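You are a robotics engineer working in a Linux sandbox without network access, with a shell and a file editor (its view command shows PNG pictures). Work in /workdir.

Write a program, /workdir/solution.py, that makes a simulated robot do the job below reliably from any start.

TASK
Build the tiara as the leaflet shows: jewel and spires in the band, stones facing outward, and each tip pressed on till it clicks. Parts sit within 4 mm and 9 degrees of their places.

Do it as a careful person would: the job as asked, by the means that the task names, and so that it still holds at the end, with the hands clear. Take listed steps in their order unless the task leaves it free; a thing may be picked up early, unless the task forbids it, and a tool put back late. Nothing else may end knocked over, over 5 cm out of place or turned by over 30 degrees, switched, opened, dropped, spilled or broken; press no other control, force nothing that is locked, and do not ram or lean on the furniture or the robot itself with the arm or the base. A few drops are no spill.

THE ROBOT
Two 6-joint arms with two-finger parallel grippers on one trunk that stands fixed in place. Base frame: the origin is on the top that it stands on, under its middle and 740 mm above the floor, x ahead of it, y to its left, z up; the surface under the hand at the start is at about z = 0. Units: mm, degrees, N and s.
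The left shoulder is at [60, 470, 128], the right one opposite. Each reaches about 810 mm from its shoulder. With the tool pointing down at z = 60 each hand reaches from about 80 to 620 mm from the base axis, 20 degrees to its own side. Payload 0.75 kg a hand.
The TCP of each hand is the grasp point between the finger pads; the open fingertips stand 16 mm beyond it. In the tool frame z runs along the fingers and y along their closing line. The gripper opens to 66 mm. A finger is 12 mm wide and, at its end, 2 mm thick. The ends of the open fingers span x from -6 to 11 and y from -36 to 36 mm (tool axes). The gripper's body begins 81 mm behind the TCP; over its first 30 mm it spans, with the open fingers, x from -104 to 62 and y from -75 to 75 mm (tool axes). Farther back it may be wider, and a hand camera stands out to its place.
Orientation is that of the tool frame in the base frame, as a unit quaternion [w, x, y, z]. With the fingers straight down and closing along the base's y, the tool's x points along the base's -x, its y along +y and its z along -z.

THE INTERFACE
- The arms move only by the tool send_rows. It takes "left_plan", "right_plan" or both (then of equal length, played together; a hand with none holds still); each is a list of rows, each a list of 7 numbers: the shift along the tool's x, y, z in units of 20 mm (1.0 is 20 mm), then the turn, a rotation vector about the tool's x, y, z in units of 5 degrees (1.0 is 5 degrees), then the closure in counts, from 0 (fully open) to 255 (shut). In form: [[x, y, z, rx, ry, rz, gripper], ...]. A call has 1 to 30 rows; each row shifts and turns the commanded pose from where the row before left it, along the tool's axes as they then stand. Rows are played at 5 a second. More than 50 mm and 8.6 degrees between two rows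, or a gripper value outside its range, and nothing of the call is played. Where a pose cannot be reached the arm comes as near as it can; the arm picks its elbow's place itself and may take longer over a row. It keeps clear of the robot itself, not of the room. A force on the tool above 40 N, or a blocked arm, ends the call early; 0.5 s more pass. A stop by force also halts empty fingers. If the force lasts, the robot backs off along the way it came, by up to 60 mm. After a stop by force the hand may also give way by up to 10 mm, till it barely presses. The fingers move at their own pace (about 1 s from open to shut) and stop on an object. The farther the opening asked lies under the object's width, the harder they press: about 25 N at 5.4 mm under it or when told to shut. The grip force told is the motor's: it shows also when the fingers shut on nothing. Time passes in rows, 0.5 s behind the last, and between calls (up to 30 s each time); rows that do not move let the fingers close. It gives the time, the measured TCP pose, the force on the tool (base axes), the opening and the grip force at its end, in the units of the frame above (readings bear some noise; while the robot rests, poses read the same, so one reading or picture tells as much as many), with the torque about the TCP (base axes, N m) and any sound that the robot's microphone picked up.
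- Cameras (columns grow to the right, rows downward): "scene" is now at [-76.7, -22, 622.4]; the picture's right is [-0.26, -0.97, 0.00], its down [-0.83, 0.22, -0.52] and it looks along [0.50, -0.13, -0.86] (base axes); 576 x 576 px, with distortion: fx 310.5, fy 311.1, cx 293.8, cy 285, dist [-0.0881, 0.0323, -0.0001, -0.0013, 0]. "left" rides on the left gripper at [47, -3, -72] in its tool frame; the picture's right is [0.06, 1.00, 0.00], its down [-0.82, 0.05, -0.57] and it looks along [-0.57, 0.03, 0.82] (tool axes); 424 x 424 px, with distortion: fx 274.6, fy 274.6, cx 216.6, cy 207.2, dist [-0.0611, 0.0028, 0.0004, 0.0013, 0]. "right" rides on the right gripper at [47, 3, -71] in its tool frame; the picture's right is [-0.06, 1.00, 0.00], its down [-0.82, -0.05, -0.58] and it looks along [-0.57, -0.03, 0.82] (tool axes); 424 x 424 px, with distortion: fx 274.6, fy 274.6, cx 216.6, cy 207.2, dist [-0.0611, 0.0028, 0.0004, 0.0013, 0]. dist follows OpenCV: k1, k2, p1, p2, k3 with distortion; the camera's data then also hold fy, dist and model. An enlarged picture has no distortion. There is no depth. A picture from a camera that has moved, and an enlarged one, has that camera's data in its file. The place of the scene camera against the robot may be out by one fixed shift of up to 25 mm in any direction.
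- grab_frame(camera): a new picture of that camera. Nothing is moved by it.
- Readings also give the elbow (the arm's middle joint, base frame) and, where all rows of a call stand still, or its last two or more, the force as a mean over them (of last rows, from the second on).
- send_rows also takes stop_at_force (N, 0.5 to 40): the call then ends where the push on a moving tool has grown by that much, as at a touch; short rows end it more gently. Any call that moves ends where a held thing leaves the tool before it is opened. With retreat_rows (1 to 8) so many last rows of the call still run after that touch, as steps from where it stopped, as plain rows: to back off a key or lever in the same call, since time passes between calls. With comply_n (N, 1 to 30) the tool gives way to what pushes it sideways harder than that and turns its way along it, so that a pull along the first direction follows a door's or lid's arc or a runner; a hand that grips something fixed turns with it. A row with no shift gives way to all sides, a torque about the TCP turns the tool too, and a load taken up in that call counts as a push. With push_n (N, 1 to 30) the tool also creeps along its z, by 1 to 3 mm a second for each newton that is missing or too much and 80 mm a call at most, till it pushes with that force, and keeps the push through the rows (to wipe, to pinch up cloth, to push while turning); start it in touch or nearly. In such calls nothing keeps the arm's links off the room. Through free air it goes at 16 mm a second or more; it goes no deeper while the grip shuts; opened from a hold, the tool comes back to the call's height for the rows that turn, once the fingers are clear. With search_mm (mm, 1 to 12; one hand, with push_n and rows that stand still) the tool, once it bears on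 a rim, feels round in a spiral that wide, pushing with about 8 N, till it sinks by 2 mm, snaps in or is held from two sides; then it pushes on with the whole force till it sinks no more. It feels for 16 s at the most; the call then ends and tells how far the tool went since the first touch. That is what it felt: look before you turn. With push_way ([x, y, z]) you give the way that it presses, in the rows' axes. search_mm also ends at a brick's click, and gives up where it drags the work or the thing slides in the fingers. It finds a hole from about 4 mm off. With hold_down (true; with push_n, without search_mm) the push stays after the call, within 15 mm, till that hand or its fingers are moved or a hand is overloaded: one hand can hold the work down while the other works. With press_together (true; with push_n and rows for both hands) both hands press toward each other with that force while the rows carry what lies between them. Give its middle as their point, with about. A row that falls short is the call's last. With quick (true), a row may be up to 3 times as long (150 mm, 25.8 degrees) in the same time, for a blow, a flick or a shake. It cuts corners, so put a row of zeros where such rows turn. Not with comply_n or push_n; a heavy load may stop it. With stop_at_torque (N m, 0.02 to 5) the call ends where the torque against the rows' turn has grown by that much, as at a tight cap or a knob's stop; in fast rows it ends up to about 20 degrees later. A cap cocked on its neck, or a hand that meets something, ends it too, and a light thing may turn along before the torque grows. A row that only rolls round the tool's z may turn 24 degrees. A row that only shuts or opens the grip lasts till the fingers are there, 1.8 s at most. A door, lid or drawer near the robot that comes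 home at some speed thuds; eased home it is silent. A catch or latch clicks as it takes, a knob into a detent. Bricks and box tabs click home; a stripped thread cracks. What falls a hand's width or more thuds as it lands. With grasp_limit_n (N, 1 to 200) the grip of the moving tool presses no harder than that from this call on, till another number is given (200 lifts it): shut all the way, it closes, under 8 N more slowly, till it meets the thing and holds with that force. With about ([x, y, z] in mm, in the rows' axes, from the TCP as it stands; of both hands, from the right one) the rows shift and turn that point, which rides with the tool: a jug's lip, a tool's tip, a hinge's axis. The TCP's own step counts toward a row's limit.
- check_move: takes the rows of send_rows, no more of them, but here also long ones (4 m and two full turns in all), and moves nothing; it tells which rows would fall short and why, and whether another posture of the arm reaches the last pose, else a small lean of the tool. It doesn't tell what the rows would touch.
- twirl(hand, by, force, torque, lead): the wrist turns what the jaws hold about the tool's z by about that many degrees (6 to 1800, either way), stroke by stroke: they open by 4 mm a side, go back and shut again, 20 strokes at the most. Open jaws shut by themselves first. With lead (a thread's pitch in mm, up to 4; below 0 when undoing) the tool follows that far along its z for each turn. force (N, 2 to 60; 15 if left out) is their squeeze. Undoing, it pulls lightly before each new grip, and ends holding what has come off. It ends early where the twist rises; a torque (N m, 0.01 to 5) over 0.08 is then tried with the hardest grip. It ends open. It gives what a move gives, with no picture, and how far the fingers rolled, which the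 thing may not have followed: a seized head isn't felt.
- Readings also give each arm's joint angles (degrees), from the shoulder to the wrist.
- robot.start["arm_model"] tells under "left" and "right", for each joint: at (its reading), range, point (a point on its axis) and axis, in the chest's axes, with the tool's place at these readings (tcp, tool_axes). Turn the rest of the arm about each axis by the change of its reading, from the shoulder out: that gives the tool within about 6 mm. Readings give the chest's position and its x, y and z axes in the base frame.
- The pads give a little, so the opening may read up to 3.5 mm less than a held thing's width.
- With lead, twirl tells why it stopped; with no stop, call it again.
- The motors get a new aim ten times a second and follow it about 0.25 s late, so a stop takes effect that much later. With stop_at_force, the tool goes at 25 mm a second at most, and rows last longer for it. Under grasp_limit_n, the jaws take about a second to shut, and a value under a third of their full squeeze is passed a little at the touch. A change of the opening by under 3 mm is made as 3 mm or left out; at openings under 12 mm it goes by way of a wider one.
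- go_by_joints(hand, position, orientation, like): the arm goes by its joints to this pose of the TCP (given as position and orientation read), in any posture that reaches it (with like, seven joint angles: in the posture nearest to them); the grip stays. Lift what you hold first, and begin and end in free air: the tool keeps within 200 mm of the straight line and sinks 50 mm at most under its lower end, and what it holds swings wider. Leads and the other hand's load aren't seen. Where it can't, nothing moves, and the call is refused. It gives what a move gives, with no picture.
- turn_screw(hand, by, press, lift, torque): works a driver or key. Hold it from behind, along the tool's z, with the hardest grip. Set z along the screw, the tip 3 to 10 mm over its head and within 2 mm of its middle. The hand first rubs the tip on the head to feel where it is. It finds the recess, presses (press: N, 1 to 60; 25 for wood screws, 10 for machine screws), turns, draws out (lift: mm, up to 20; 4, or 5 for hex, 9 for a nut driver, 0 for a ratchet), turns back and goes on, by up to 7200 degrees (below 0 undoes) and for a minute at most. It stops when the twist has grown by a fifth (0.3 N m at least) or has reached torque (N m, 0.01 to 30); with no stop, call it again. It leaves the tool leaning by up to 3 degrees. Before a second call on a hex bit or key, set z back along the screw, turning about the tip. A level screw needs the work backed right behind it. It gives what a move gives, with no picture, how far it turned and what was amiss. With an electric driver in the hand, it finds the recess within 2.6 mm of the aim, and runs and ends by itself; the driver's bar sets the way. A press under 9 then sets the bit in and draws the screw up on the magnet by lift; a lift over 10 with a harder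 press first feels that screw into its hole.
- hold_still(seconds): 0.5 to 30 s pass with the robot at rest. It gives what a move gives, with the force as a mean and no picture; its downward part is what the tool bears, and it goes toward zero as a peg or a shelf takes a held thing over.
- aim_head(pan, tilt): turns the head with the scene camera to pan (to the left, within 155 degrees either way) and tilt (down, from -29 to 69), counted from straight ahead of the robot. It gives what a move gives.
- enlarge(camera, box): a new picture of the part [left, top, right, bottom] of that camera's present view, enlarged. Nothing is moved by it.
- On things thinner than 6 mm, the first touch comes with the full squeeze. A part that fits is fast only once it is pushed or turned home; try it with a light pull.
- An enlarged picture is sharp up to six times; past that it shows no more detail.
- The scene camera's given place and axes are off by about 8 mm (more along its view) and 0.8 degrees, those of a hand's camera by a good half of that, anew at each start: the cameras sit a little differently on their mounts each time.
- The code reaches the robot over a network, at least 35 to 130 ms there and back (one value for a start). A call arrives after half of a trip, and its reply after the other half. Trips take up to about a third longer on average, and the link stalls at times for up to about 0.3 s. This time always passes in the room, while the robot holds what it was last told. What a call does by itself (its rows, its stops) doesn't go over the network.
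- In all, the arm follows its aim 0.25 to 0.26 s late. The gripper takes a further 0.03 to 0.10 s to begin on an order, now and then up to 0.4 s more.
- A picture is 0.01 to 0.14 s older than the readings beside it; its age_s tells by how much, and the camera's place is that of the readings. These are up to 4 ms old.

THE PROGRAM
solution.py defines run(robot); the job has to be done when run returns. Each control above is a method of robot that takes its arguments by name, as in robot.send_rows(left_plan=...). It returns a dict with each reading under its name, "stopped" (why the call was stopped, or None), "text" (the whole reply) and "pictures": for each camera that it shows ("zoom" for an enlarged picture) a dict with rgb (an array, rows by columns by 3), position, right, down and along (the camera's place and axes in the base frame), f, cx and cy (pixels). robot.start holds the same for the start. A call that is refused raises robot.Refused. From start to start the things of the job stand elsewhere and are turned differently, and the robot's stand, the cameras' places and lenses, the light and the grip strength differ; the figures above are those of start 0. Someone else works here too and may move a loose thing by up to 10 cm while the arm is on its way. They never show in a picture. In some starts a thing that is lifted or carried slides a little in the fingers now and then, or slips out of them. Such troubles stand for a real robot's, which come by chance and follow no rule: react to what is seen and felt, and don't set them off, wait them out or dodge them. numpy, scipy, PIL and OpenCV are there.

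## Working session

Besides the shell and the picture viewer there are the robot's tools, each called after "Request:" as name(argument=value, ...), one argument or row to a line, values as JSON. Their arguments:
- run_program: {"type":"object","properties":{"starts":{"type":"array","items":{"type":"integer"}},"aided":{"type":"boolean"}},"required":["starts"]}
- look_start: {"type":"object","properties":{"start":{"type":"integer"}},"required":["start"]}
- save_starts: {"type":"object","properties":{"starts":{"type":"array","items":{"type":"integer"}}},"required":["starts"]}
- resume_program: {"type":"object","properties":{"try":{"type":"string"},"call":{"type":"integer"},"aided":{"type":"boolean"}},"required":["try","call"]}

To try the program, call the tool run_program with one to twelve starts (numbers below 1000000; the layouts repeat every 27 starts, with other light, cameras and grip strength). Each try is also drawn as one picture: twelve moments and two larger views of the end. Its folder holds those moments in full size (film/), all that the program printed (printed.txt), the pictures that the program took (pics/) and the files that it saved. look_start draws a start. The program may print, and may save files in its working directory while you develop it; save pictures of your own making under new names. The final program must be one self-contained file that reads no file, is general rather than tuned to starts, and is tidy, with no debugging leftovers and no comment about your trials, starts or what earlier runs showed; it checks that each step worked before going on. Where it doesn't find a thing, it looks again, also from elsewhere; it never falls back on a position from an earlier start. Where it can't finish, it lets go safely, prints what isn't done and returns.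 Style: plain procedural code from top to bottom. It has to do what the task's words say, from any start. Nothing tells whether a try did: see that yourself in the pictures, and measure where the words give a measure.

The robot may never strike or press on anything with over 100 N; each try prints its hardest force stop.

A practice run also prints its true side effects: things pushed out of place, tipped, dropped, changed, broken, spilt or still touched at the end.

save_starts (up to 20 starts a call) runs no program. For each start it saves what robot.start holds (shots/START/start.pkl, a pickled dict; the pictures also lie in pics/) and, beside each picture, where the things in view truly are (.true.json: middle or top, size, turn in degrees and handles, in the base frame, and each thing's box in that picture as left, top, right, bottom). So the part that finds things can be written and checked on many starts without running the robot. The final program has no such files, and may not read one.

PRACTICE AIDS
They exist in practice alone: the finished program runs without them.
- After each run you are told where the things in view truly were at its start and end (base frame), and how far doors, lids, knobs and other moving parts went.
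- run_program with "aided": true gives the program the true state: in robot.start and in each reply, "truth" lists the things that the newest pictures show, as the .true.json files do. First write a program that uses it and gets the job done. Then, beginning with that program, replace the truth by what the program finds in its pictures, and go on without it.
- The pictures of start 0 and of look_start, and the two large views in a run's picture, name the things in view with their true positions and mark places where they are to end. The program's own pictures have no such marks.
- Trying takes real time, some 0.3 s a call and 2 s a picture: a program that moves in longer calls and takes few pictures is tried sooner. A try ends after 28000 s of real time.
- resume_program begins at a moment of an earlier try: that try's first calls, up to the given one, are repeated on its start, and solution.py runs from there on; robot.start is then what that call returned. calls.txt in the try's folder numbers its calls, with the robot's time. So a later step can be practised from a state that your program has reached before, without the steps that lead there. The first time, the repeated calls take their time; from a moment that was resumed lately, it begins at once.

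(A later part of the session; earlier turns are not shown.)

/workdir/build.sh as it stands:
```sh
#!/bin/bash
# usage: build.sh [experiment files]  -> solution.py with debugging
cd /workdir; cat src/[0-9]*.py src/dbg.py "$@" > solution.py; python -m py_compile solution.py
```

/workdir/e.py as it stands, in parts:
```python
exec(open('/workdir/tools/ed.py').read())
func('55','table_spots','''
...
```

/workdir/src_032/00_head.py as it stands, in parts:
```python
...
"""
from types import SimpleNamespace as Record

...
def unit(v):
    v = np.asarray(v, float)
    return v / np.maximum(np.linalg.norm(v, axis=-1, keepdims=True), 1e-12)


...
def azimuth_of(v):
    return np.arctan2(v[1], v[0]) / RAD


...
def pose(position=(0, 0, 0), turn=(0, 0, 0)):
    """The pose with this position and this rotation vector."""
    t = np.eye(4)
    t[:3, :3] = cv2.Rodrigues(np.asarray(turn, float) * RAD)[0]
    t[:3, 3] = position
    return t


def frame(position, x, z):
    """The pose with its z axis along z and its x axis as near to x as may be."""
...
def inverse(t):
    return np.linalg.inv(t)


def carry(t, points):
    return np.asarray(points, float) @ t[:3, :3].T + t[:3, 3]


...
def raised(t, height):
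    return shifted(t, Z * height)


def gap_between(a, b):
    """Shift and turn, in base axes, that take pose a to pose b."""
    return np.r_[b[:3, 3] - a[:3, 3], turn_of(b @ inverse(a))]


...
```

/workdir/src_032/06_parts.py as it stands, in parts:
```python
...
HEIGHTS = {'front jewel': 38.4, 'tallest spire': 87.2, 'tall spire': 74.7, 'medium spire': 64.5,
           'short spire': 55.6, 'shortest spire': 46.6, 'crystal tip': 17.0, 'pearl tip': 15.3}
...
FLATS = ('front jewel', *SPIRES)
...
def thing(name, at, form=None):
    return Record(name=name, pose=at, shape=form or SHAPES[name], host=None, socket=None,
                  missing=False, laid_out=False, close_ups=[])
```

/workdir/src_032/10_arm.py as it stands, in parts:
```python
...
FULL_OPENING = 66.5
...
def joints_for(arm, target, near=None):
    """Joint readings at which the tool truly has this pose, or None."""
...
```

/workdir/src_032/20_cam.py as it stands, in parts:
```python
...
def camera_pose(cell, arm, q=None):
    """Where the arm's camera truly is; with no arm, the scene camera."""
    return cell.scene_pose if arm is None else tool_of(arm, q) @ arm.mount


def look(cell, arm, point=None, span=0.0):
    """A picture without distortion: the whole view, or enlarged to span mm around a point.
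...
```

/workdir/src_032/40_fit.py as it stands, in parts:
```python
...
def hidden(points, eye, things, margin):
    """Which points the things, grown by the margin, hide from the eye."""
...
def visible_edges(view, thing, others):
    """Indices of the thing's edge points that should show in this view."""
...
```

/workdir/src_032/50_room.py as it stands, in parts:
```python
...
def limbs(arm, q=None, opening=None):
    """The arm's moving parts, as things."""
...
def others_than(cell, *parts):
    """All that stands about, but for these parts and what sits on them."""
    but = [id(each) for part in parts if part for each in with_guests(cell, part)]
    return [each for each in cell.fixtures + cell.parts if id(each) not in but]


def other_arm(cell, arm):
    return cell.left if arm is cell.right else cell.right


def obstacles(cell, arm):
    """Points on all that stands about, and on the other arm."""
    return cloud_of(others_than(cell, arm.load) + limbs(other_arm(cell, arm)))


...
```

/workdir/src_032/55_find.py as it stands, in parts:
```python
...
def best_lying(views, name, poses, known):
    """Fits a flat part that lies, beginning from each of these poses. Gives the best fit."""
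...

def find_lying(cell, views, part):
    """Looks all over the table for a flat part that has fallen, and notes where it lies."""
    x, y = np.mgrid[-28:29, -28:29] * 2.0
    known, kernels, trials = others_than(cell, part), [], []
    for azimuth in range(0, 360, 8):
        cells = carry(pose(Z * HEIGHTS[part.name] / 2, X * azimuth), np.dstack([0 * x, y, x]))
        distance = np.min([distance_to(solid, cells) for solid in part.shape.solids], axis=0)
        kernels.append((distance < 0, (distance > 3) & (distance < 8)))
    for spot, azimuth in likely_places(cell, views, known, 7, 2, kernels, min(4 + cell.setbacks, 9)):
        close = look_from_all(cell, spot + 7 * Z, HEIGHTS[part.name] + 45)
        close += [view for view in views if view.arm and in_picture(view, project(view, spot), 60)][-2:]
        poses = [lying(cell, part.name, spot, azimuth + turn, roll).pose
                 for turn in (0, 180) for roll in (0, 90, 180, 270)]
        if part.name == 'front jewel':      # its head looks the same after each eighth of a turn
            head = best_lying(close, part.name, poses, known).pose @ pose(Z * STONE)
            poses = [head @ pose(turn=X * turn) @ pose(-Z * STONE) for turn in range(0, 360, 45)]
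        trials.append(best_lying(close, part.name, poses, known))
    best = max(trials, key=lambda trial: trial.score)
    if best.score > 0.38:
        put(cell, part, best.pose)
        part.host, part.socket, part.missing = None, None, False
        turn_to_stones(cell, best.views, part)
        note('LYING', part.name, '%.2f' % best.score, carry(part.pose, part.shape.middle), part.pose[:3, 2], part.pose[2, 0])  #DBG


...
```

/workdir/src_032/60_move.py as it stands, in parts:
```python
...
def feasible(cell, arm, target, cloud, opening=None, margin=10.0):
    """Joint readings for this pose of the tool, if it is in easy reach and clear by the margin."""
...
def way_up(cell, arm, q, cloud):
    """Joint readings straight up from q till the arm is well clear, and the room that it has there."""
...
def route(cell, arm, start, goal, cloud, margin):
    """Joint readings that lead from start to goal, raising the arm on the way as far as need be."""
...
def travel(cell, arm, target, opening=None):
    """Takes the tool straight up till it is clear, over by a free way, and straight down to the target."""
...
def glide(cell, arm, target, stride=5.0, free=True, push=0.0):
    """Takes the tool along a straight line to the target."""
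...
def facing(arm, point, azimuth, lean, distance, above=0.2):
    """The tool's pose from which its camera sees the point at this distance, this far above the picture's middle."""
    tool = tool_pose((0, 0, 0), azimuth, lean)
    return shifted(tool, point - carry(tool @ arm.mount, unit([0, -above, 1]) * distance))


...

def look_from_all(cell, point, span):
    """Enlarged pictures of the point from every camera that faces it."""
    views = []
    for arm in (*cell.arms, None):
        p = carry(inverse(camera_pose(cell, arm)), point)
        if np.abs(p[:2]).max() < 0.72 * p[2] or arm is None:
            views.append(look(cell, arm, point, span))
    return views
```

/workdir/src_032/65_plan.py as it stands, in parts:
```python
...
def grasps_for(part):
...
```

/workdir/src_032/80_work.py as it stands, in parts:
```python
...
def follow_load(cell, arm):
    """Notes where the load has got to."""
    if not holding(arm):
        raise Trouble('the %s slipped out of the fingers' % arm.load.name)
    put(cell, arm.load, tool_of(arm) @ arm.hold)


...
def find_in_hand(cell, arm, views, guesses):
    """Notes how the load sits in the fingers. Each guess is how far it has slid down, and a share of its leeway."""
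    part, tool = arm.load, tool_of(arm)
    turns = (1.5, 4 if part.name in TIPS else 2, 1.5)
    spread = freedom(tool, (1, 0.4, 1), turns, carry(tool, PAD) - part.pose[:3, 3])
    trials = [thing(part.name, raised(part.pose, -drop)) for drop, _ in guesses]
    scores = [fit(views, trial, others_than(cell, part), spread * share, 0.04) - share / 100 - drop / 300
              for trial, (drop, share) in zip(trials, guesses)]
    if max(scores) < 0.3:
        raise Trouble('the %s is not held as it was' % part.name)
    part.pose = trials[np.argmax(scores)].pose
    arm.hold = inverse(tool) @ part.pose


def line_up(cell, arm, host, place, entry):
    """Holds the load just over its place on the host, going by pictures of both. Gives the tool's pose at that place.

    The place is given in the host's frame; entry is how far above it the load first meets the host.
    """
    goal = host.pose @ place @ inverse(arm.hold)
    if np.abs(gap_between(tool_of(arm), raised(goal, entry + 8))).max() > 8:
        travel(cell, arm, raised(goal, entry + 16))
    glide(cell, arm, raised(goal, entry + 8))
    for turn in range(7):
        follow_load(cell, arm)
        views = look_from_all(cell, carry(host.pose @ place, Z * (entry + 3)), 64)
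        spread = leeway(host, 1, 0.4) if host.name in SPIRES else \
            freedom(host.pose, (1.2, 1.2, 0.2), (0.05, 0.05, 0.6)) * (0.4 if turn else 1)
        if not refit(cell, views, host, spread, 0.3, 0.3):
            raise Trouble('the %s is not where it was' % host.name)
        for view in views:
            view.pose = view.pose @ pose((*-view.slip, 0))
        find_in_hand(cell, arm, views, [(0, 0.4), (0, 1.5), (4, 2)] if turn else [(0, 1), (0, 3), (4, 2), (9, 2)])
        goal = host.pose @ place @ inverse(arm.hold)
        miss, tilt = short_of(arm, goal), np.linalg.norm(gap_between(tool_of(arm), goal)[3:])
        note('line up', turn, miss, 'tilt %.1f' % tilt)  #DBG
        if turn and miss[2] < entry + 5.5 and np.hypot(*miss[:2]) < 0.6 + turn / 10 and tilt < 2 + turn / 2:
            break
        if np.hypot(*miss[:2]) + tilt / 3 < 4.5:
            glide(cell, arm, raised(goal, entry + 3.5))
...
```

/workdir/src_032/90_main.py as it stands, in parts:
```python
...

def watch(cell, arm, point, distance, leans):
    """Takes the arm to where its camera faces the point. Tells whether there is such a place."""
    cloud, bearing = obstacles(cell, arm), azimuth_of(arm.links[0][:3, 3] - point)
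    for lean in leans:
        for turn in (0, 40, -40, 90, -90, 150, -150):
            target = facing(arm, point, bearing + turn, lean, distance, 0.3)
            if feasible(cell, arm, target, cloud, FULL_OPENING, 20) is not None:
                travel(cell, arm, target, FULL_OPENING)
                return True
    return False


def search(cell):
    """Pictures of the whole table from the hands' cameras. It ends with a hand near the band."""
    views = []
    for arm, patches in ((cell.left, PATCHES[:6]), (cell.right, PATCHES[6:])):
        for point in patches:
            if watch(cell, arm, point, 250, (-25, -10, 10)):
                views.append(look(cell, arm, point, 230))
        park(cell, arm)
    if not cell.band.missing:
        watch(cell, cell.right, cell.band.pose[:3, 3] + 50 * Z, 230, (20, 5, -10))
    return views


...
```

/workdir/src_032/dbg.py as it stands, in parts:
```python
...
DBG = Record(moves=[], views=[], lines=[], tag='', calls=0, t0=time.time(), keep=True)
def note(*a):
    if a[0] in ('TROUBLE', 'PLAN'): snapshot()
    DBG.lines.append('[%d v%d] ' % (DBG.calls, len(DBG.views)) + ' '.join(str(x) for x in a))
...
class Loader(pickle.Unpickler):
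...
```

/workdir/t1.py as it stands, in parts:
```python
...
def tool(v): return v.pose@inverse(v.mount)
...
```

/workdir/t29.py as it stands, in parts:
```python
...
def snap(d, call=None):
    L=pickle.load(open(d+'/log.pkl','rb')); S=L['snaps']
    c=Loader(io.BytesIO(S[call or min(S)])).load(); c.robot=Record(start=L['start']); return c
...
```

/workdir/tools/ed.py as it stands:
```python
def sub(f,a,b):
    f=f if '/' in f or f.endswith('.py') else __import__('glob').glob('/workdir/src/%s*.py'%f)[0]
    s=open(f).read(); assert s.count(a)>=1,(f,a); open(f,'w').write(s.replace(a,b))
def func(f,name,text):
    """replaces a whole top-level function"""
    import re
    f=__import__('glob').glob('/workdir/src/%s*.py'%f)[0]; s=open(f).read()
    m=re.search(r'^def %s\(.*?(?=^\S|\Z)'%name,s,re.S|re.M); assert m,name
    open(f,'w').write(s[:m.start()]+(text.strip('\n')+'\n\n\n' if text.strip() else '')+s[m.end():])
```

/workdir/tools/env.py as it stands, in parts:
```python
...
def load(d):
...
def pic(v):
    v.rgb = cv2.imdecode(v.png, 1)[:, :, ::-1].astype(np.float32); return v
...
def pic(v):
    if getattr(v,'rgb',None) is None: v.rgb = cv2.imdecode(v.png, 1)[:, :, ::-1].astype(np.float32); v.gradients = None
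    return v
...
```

View /workdir/v/s.png

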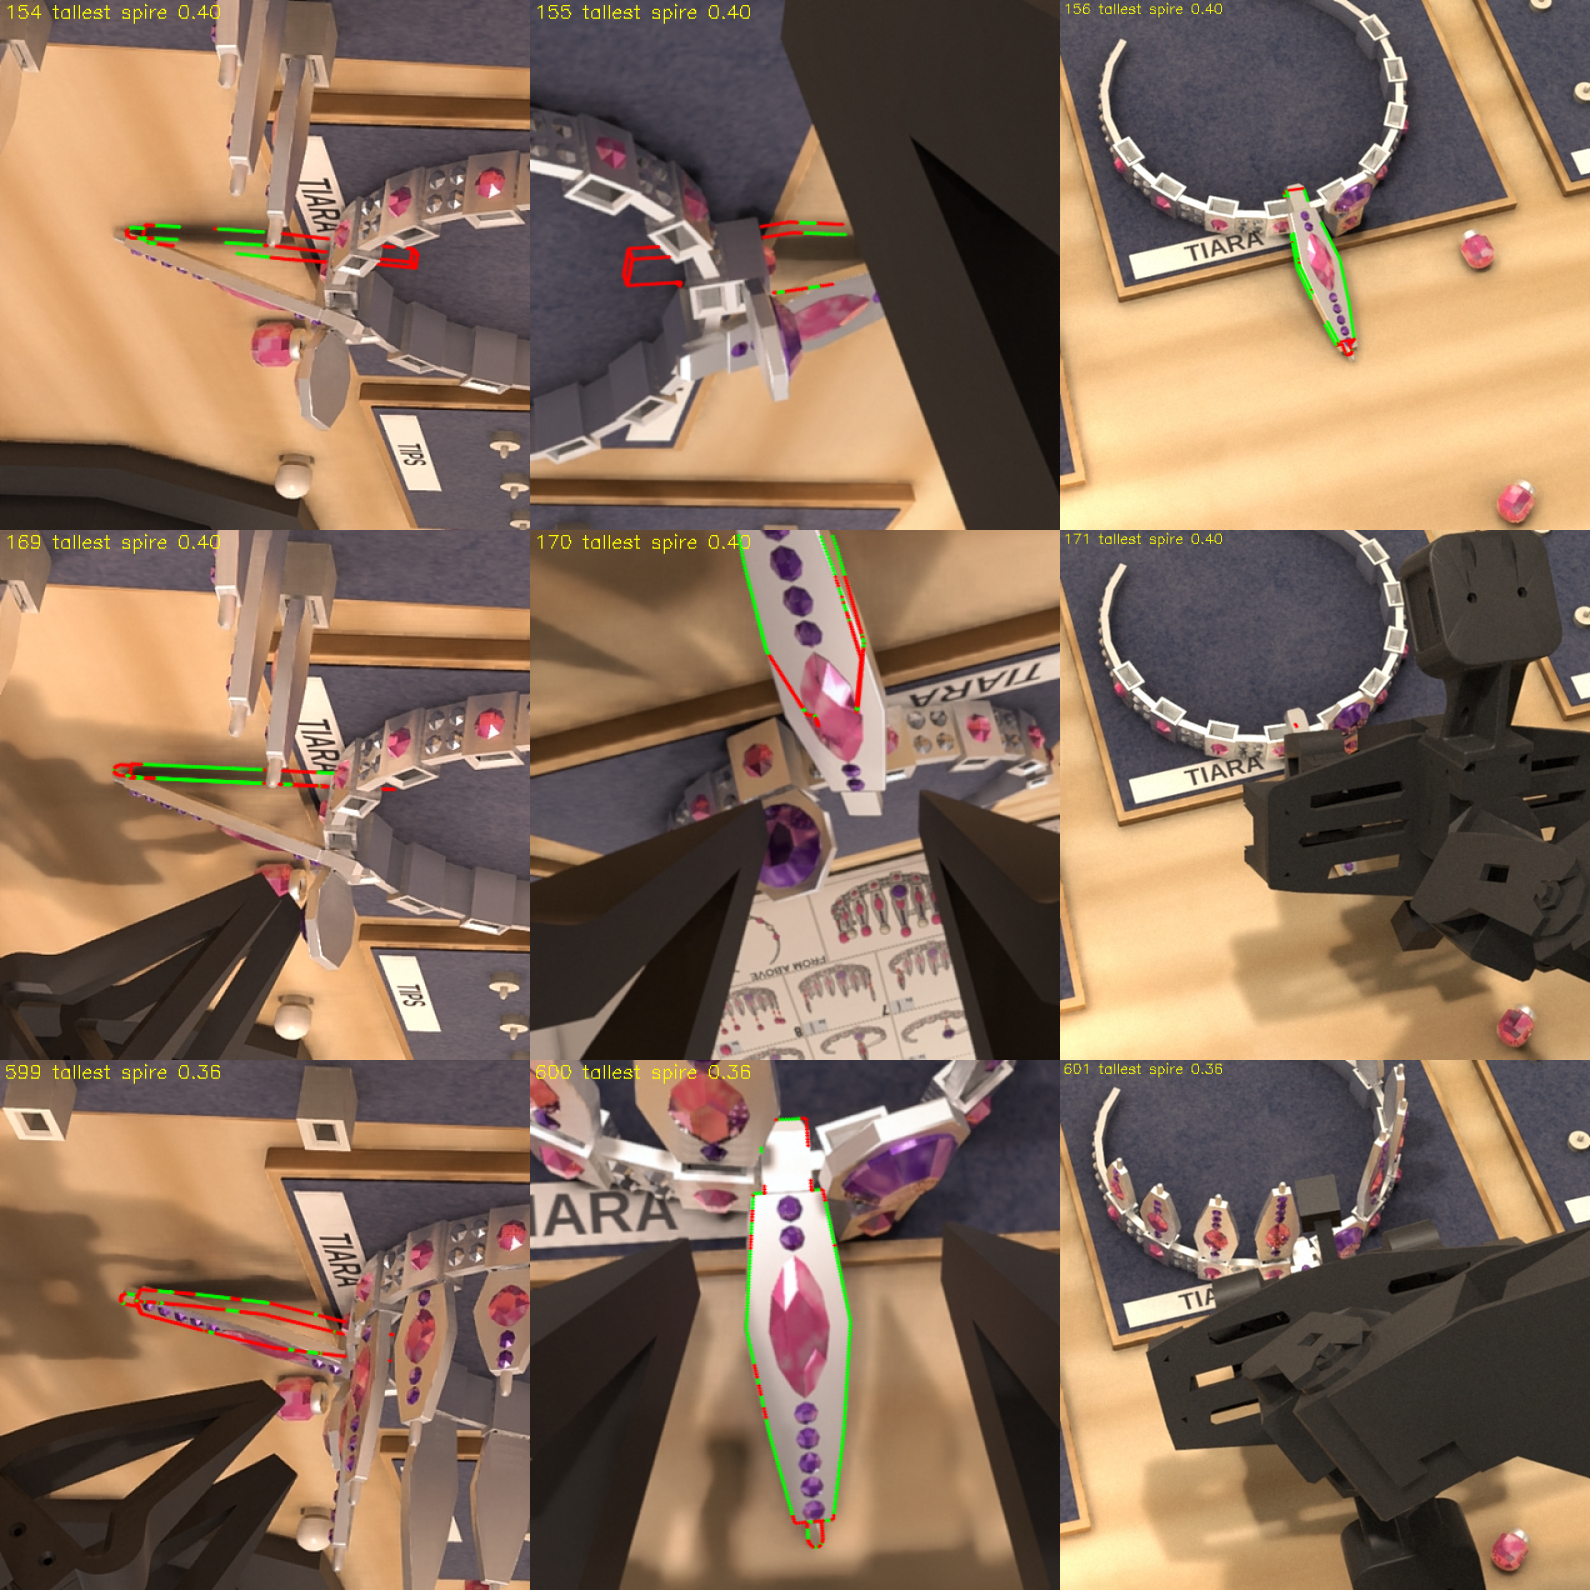

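```bash
cd /workdir; export OMP_NUM_THREADS=1; cat tools/env.py | head -40; cat > e11.py <<'E'
exec(open('/workdir/tools/ed.py').read())
sub('55','''def find_lying(cell, views, part):''','''def propped(part, eye):
    """Poses in which a part that lies would look much the same from the eye, with one of its ends propped up."""
    ends, poses = carry(part.pose, [0 * Z, HEIGHTS[part.name] * Z]), []
    for share in (0, 0.12, 0.25, 0.4, -0.12, -0.25, -0.4):
        rises = np.maximum([[share], [-share]], 0) * HEIGHTS[part.name]
        foot, top = ends + (eye - ends) * rises / eye[2]
        poses.append(frame((foot + top) / 2, part.pose[:3, 0], top - foot) @ pose(-Z * HEIGHTS[part.name] / 2))
    return poses


def find_lying(cell, views, part):''')
sub('55','''        trials.append(best_lying(close, part.name, poses, known))
''','''        level = best_lying(close, part.name, poses, known)
        trials.append(best_lying(close, part.name, propped(level, cell.scene_pose[:3, 3]), known))
''')
sub('60','''def look_from_all(cell, point, span):
    """Enlarged pictures of the point from every camera that faces it."""
    views = []
    for arm in (*cell.arms, None):
        p = carry(inverse(camera_pose(cell, arm)), point)
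        if np.abs(p[:2]).max() < 0.72 * p[2] or arm is None:
            views.append(look(cell, arm, point, span))
    return views
''','''def faces(camera, point):
    p = carry(inverse(camera), point)
    return np.abs(p[:2]).max() < 0.72 * p[2]


def sees(cell, arm, camera, point):
    """Whether this arm's camera, at this pose, has the point in view with no other arm in between."""
    screens = [limb for each in cell.arms if each is not arm for limb in limbs(each)] + cell.backdrop
    return faces(camera, point) and not hidden(point[None], camera[:3, 3], screens, 0)[0]


def watch(cell, arm, point, distance, leans, margin):
    """Takes the arm to where its camera sees the point. Tells whether there is such a place."""
    cloud, bearing = obstacles(cell, arm), azimuth_of(arm.links[0][:3, 3] - point)
    for lean in leans:
        for turn in (0, 40, -40, 90, -90, 150, -150):
            target = facing(arm, point, bearing + turn, lean, distance, 0.3)
            if sees(cell, arm, target @ arm.mount, point) and \\
                    feasible(cell, arm, target, cloud, FULL_OPENING, margin) is not None:
                travel(cell, arm, target, FULL_OPENING)
                return True
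    return False


def look_from_all(cell, point, span):
    """Enlarged pictures of the point from every camera that faces it."""
    arms = [arm for arm in cell.arms if faces(camera_pose(cell, arm), point)]
    return [look(cell, arm, point, span) for arm in (*arms, None)]
''')
s=open('src/90_main.py').read()
a=s.index('def watch('); b=s.index('def search(')
s=s[:a]+s[b:]
s=s.replace("250, (-25, -10, 10))","250, (-25, -10, 10), 20)").replace("230, (20, 5, -10))","230, (20, 5, -10), 20)")
open('src/90_main.py','w').write(s)
sub('80','''    glide(cell, arm, raised(goal, entry + 8))
    for turn in range(7):
        follow_load(cell, arm)
        views = look_from_all(cell, carry(host.pose @ place, Z * (entry + 3)), 64)
''','''    glide(cell, arm, raised(goal, entry + 8))
    gap, helper = carry(host.pose @ place, Z * (entry + 3)), other_arm(cell, arm)
    if not any(sees(cell, each, camera_pose(cell, each), gap) for each in (helper, None)):
        follow_load(cell, arm)
        note('WITNESS')  #DBG
        any(watch(cell, helper, gap, distance, (25, 10, -5), 35) for distance in (280, 350, 430))
    for turn in range(7):
        follow_load(cell, arm)
        views = look_from_all(cell, carry(host.pose @ place, Z * (entry + 3)), 64)
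''')
E
python e11.py; ./build.sh; cat t29.py | head -30
```

```text
# loads the program's sources into one namespace for offline work
import sys, pickle, glob, json, os, time
sys.path.insert(0,'/workdir/tools')
for _f in sorted(glob.glob('/workdir/src/[0-9]*.py'))+['/workdir/src/dbg.py']:
    exec(compile(open(_f).read(), _f, 'exec'))
from mont import mont
def unplain(x):
    if isinstance(x, dict) and x.get('__rec'): return Record(**{k: unplain(v) for k, v in x.items() if k != '__rec'})
    if isinstance(x, list): return [unplain(v) for v in x]
    return x
def load(d):
    L = pickle.load(open(d + '/log.pkl', 'rb'))
    cell = L['cell'] if isinstance(L['cell'], Record) else unplain(L['cell'])
    cell.left, cell.right = cell.arms
    cell.robot = Record(start=L['start']); cell.scene_given = getattr(cell, 'scene_given', picture_pose(L['start']['pictures']['scene'])); cell.setbacks = 0; cell.duds = []; cell.backdrop = []
    views = []; W = {}
    for i, v in enumerate(L['views']):
        r = Record(**v); r.index = i; r.screens = [l for a, (q, w) in zip(cell.arms, v.get('arms', ())) for l in limbs(a, q, w) if a.name != v['arm'] or l.name == 'finger']; r.arm = getattr(cell, v['arm']) if v['arm'] else None
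        r.wood = wood_hue(np.asarray(L['start']['pictures'][v['arm'] or 'scene']['rgb']) + 6.0) if i < 1000 and (v['arm'] or 'scene') not in W else W[v['arm'] or 'scene']; W[v['arm'] or 'scene'] = r.wood
        views.append(r)
    cell.fits = L.get('fits')
    for p in getattr(cell, 'parts', []) + getattr(cell, 'fixtures', []): p.shape = SHAPES[p.name]; p.missing = getattr(p, 'missing', False)
    return cell, views, L['moves']
def pic(v):
    v.rgb = cv2.imdecode(v.png, 1)[:, :, ::-1].astype(np.float32); return v
def plane(v, T, xr, yr, g=0.05, grid=2):
    """picture laid on the xy plane of pose T, with a grid; x to the right, y up"""
    xs = np.arange(xr[0], xr[1], g); ys = np.arange(yr[1], yr[0], -g)
    x, y = np.meshgrid(xs, ys)
    px = project(v, carry(T, np.dstack([x, y, 0 * x]))).astype(np.float32)
    im = cv2.remap(pic(v).rgb, px, None, cv2.INTER_CUBIC).clip(0, 255).astype(np.uint8)[:, :, ::-1].copy()
    o = im.copy()
    for a in np.arange(np.ceil(xr[0] / grid) * grid, xr[1], grid):
        c = int(round((a - xr[0]) / g)); cv2.line(o, (c, 0), (c, 9999), (0, 255, 0), 1); cv2.putText(im, '%g' % a, (c + 2, 12), 0, 0.38, (0, 255, 255), 1); cv2.putText(o, '%g' % a, (c + 2, 12), 0, 0.38, (0, 255, 255), 1)
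    for a in np.arange(np.ceil(yr[0] / grid) * grid, yr[1], grid):
        c = int(round((yr[1] - a) / g)); cv2.line(o, (0, c), (9999, c), (0, 255, 0), 1); cv2.putText(im, '%g' % a, (2, c - 2), 0, 0.38, (0, 255, 255), 1); cv2.putText(o, '%g' % a, (2, c - 2), 0, 0.38, (0, 255, 255), 1)
    return cv2.addWeighted(im, 0.7, o, 0.3, 0)
def side(ims, out='/workdir/v/s.png'):
    h = max(i.shape[0] for i in ims)
    cv2.imwrite(out, np.hstack([np.vstack([i, np.zeros((h - len(i), i.shape[1], 3), np.uint8)]) for i in ims]))
exec(open('/workdir/tools/env.py').read())
import io, resource, cProfile, pstats
def snap(d, call=None):
    L=pickle.load(open(d+'/log.pkl','rb')); S=L['snaps']
    c=Loader(io.BytesIO(S[call or min(S)])).load(); c.robot=Record(start=L['start']); return c
if __name__=='__main__':
    cell=snap(sys.argv[1]); t=time.time()
    pr=cProfile.Profile(); pr.enable(); s=choose_site(cell); pr.disable()
    print(time.time()-t, resource.getrusage(0).ru_maxrss/1e3)
    pstats.Stats(pr).sort_stats('cumtime').print_stats(14)
```

```bash
cd /workdir; export OMP_NUM_THREADS=1; cat > e12.py <<'E'
exec(open('/workdir/tools/ed.py').read())
func('60','watch','''def watch(cell, arm, point, distances, leans, margin=20):
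    """Takes the arm to where its camera sees the point. Tells whether there is such a place."""
    cloud, bearing = obstacles(cell, arm), azimuth_of(arm.links[0][:3, 3] - point)
    for distance, lean, turn in product(distances, leans, (0, 40, -40, 90, -90, 150, -150)):
        target = facing(arm, point, bearing + turn, lean, distance, 0.3)
        if sees(cell, arm, target @ arm.mount, point) and \\
                feasible(cell, arm, target, cloud, FULL_OPENING, margin) is not None:
            travel(cell, arm, target, FULL_OPENING)
            return True
    return False
''')
sub('00','from types import','from itertools import product\nfrom types import')
sub('90',"250, (-25, -10, 10), 20)","[250], (-25, -10, 10))")
sub('90',"230, (20, 5, -10), 20)","[230], (20, 5, -10))")
sub('80',"        any(watch(cell, helper, gap, distance, (25, 10, -5), 35) for distance in (280, 350, 430))\n","        watch(cell, helper, gap, (280, 350, 430), (25, 10, -5), 35)\n")
E
python e12.py; ./build.sh; cat > t48.py <<'E'
exec(open('/workdir/t29.py').read().split("if __name__")[0])
DBG.keep=False
d='runs/032_start102'
c0,V,M=load(d); cell=snap(d,445)
part=[p for p in cell.parts if p.name=='tallest spire'][0]
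vs=[pic(V[i]) for i in (154,155,156)]
for v in vs: v.gradients=None
t=time.time()
b=best_lying(vs,part.name,propped(part,cell.scene_pose[:3,3]),others_than(cell,part))
print(b.score,b.pose[:3,3],b.pose[:3,2],time.time()-t)
# witness
def travel(cell,arm,target,opening=None):
    goal=joints_for(arm,target); cloud=obstacles(cell,arm)
    up,a=way_up(cell,arm,arm.q,cloud); down,b=way_up(cell,arm,goal,cloud)
    print('   go',arm.name,target[:3,3],(target@arm.mount)[:3,3],len(route(cell,arm,up[-1],down[-1],cloud,min(a,b)-3)))
import re
for d in ['runs/032_start102']+sorted(glob.glob('runs/031_*')):
    c0,V,M=load(d); L=pickle.load(open(d+'/log.pkl','rb')); S=L['snaps']; n=k=0
    for l in open(d+'/notes.txt'):
        m=re.match(r'\[(\d+) v(\d+)\] line up 0',l)
        if not m: continue
        call,vi=int(m.group(1)),int(m.group(2))
        cell=Loader(io.BytesIO(S[max(s for s in S if s<call)])).load(); cell.robot=Record(start=L['start']); cell.backdrop=getattr(cell,'backdrop',[])
        mv=[x for x in M if x['call']<=call][-1]; arm=getattr(cell,mv['arm'])
        for a,(q,w) in zip(cell.arms,V[vi-1].arms): a.q,a.opening=q,w
        f=[f for f in L['fits'] if f['views'] and f['views'][-1]==vi-1][-1]
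        gap=f['pose'][:3,3]-5*Z; helper=other_arm(cell,arm); n+=1
        if not any(sees(cell,e,camera_pose(cell,e),gap) for e in (helper,None)):
            k+=1; print(d,call,f['name'],arm.name,[len(p) for p in f['points']]); print('  ',watch(cell,helper,gap,(280,350,430),(25,10,-5),35))
    print(d,n,k)
E
python t48.py 2>&1 | tail -60
```

```text
0.5532956744033438 [ 225.28 -155.64   32.28] [-0.93 -0.07 -0.35] 1.0916638374328613
runs/032_start102 22 0
runs/031_start102 9 0
runs/031_start110 21 0
runs/031_start60 19 0
runs/031_start61 19 0
runs/031_start63 25 0
runs/031_start65 20 0
runs/031_start66 20 0
runs/031_start68 23 0
runs/031_start94 20 0
runs/031_start98 24 0
```

```bash
cd /workdir; export OMP_NUM_THREADS=1; cp src_032/00_head.py src_032/60_move.py src_032/80_work.py src_032/90_main.py src/; cat > e13.py <<'E'
exec(open('/workdir/tools/ed.py').read())
sub('60','''def look_from_all(cell, point, span):
    """Enlarged pictures of the point from every camera that faces it."""
    views = []
    for arm in (*cell.arms, None):
        p = carry(inverse(camera_pose(cell, arm)), point)
        if np.abs(p[:2]).max() < 0.72 * p[2] or arm is None:
            views.append(look(cell, arm, point, span))
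    return views
''','''def faces(camera, point):
    p = carry(inverse(camera), point)
    return np.abs(p[:2]).max() < 0.72 * p[2]


def look_from_all(cell, point, span):
    """Enlarged pictures of the point from every camera that faces it."""
    arms = [arm for arm in cell.arms if faces(camera_pose(cell, arm), point)]
    return [look(cell, arm, point, span) for arm in (*arms, None)]
''')
sub('80','''    trials = [thing(part.name, raised(part.pose, -drop)) for drop, _ in guesses]
''','''    showing = [view for view in views if len(visible_edges(view, part, others_than(cell, part))) > 20]
    if len(showing) == 1:      # one picture doesn't tell how far away the part's foot is
        depth = unit((part.pose[:3, 3] - showing[0].pose[:3, 3]) @ spread[:3])
        spread = spread - np.outer(spread @ depth, depth)
    trials = [thing(part.name, raised(part.pose, -drop)) for drop, _ in guesses]
''')
E
python e13.py; cat > t49.py <<'E'
exec(open('/workdir/t29.py').read().split("if __name__")[0])
DBG.keep=False
arm=snap('runs/032_start102').right
for name in FLATS:
    for at,host in ((np.eye(4),1),(pose(turn=Y*90),None),(pose(turn=X*90),None)):
        p=thing(name,at); p.host=host; G=grasps_for(p)
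        print(name,host,at[2,:3].round(),sum(faces(g.tool@arm.mount,-5*Z) for g in G),len(G))
d='runs/032_start102'
c0,V,M=load(d); cell=snap(d,300); arm=cell.right
f=c0.fits[92]; f=f if isinstance(f,dict) else vars(f)
part=[p for p in cell.parts if p.name=='tallest spire'][0]; part.pose=f['start']; arm.load=part; arm.q=V[73].arms[1][0]
vs=[pic(V[i]) for i in (73,74)]
for v,p in zip(vs,f['poses']): v.gradients=None; v.pose=p
find_in_hand(cell,arm,vs,[(0, 1), (0, 3), (4, 2), (9, 2)]); print(gap_between(f['start'],part.pose))
E
python t49.py
```

```text
front jewel 1 [0. 0. 1.] 16 16
front jewel None [-1.  0.  0.] 44 44
front jewel None [0. 1. 0.] 24 24
tallest spire 1 [0. 0. 1.] 24 32
tallest spire None [-1.  0.  0.] 46 56
tallest spire None [0. 1. 0.] 24 48
tall spire 1 [0. 0. 1.] 26 32
tall spire None [-1.  0.  0.] 50 56
tall spire None [0. 1. 0.] 26 48
medium spire 1 [0. 0. 1.] 32 32
medium spire None [-1.  0.  0.] 50 56
medium spire None [0. 1. 0.] 34 48
short spire 1 [0. 0. 1.] 32 32
short spire None [-1.  0.  0.] 52 56
short spire None [0. 1. 0.] 46 48
shortest spire 1 [0. 0. 1.] 32 32
shortest spire None [-1.  0.  0.] 56 56
shortest spire None [0. 1. 0.] 48 48
[ 1.36 -0.18 -0.19  0.67 -0.47 -0.09]
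```

```bash
cd /workdir; ./build.sh; rm -rf src_033; cp -r src src_033
```

```text
(no output)
```

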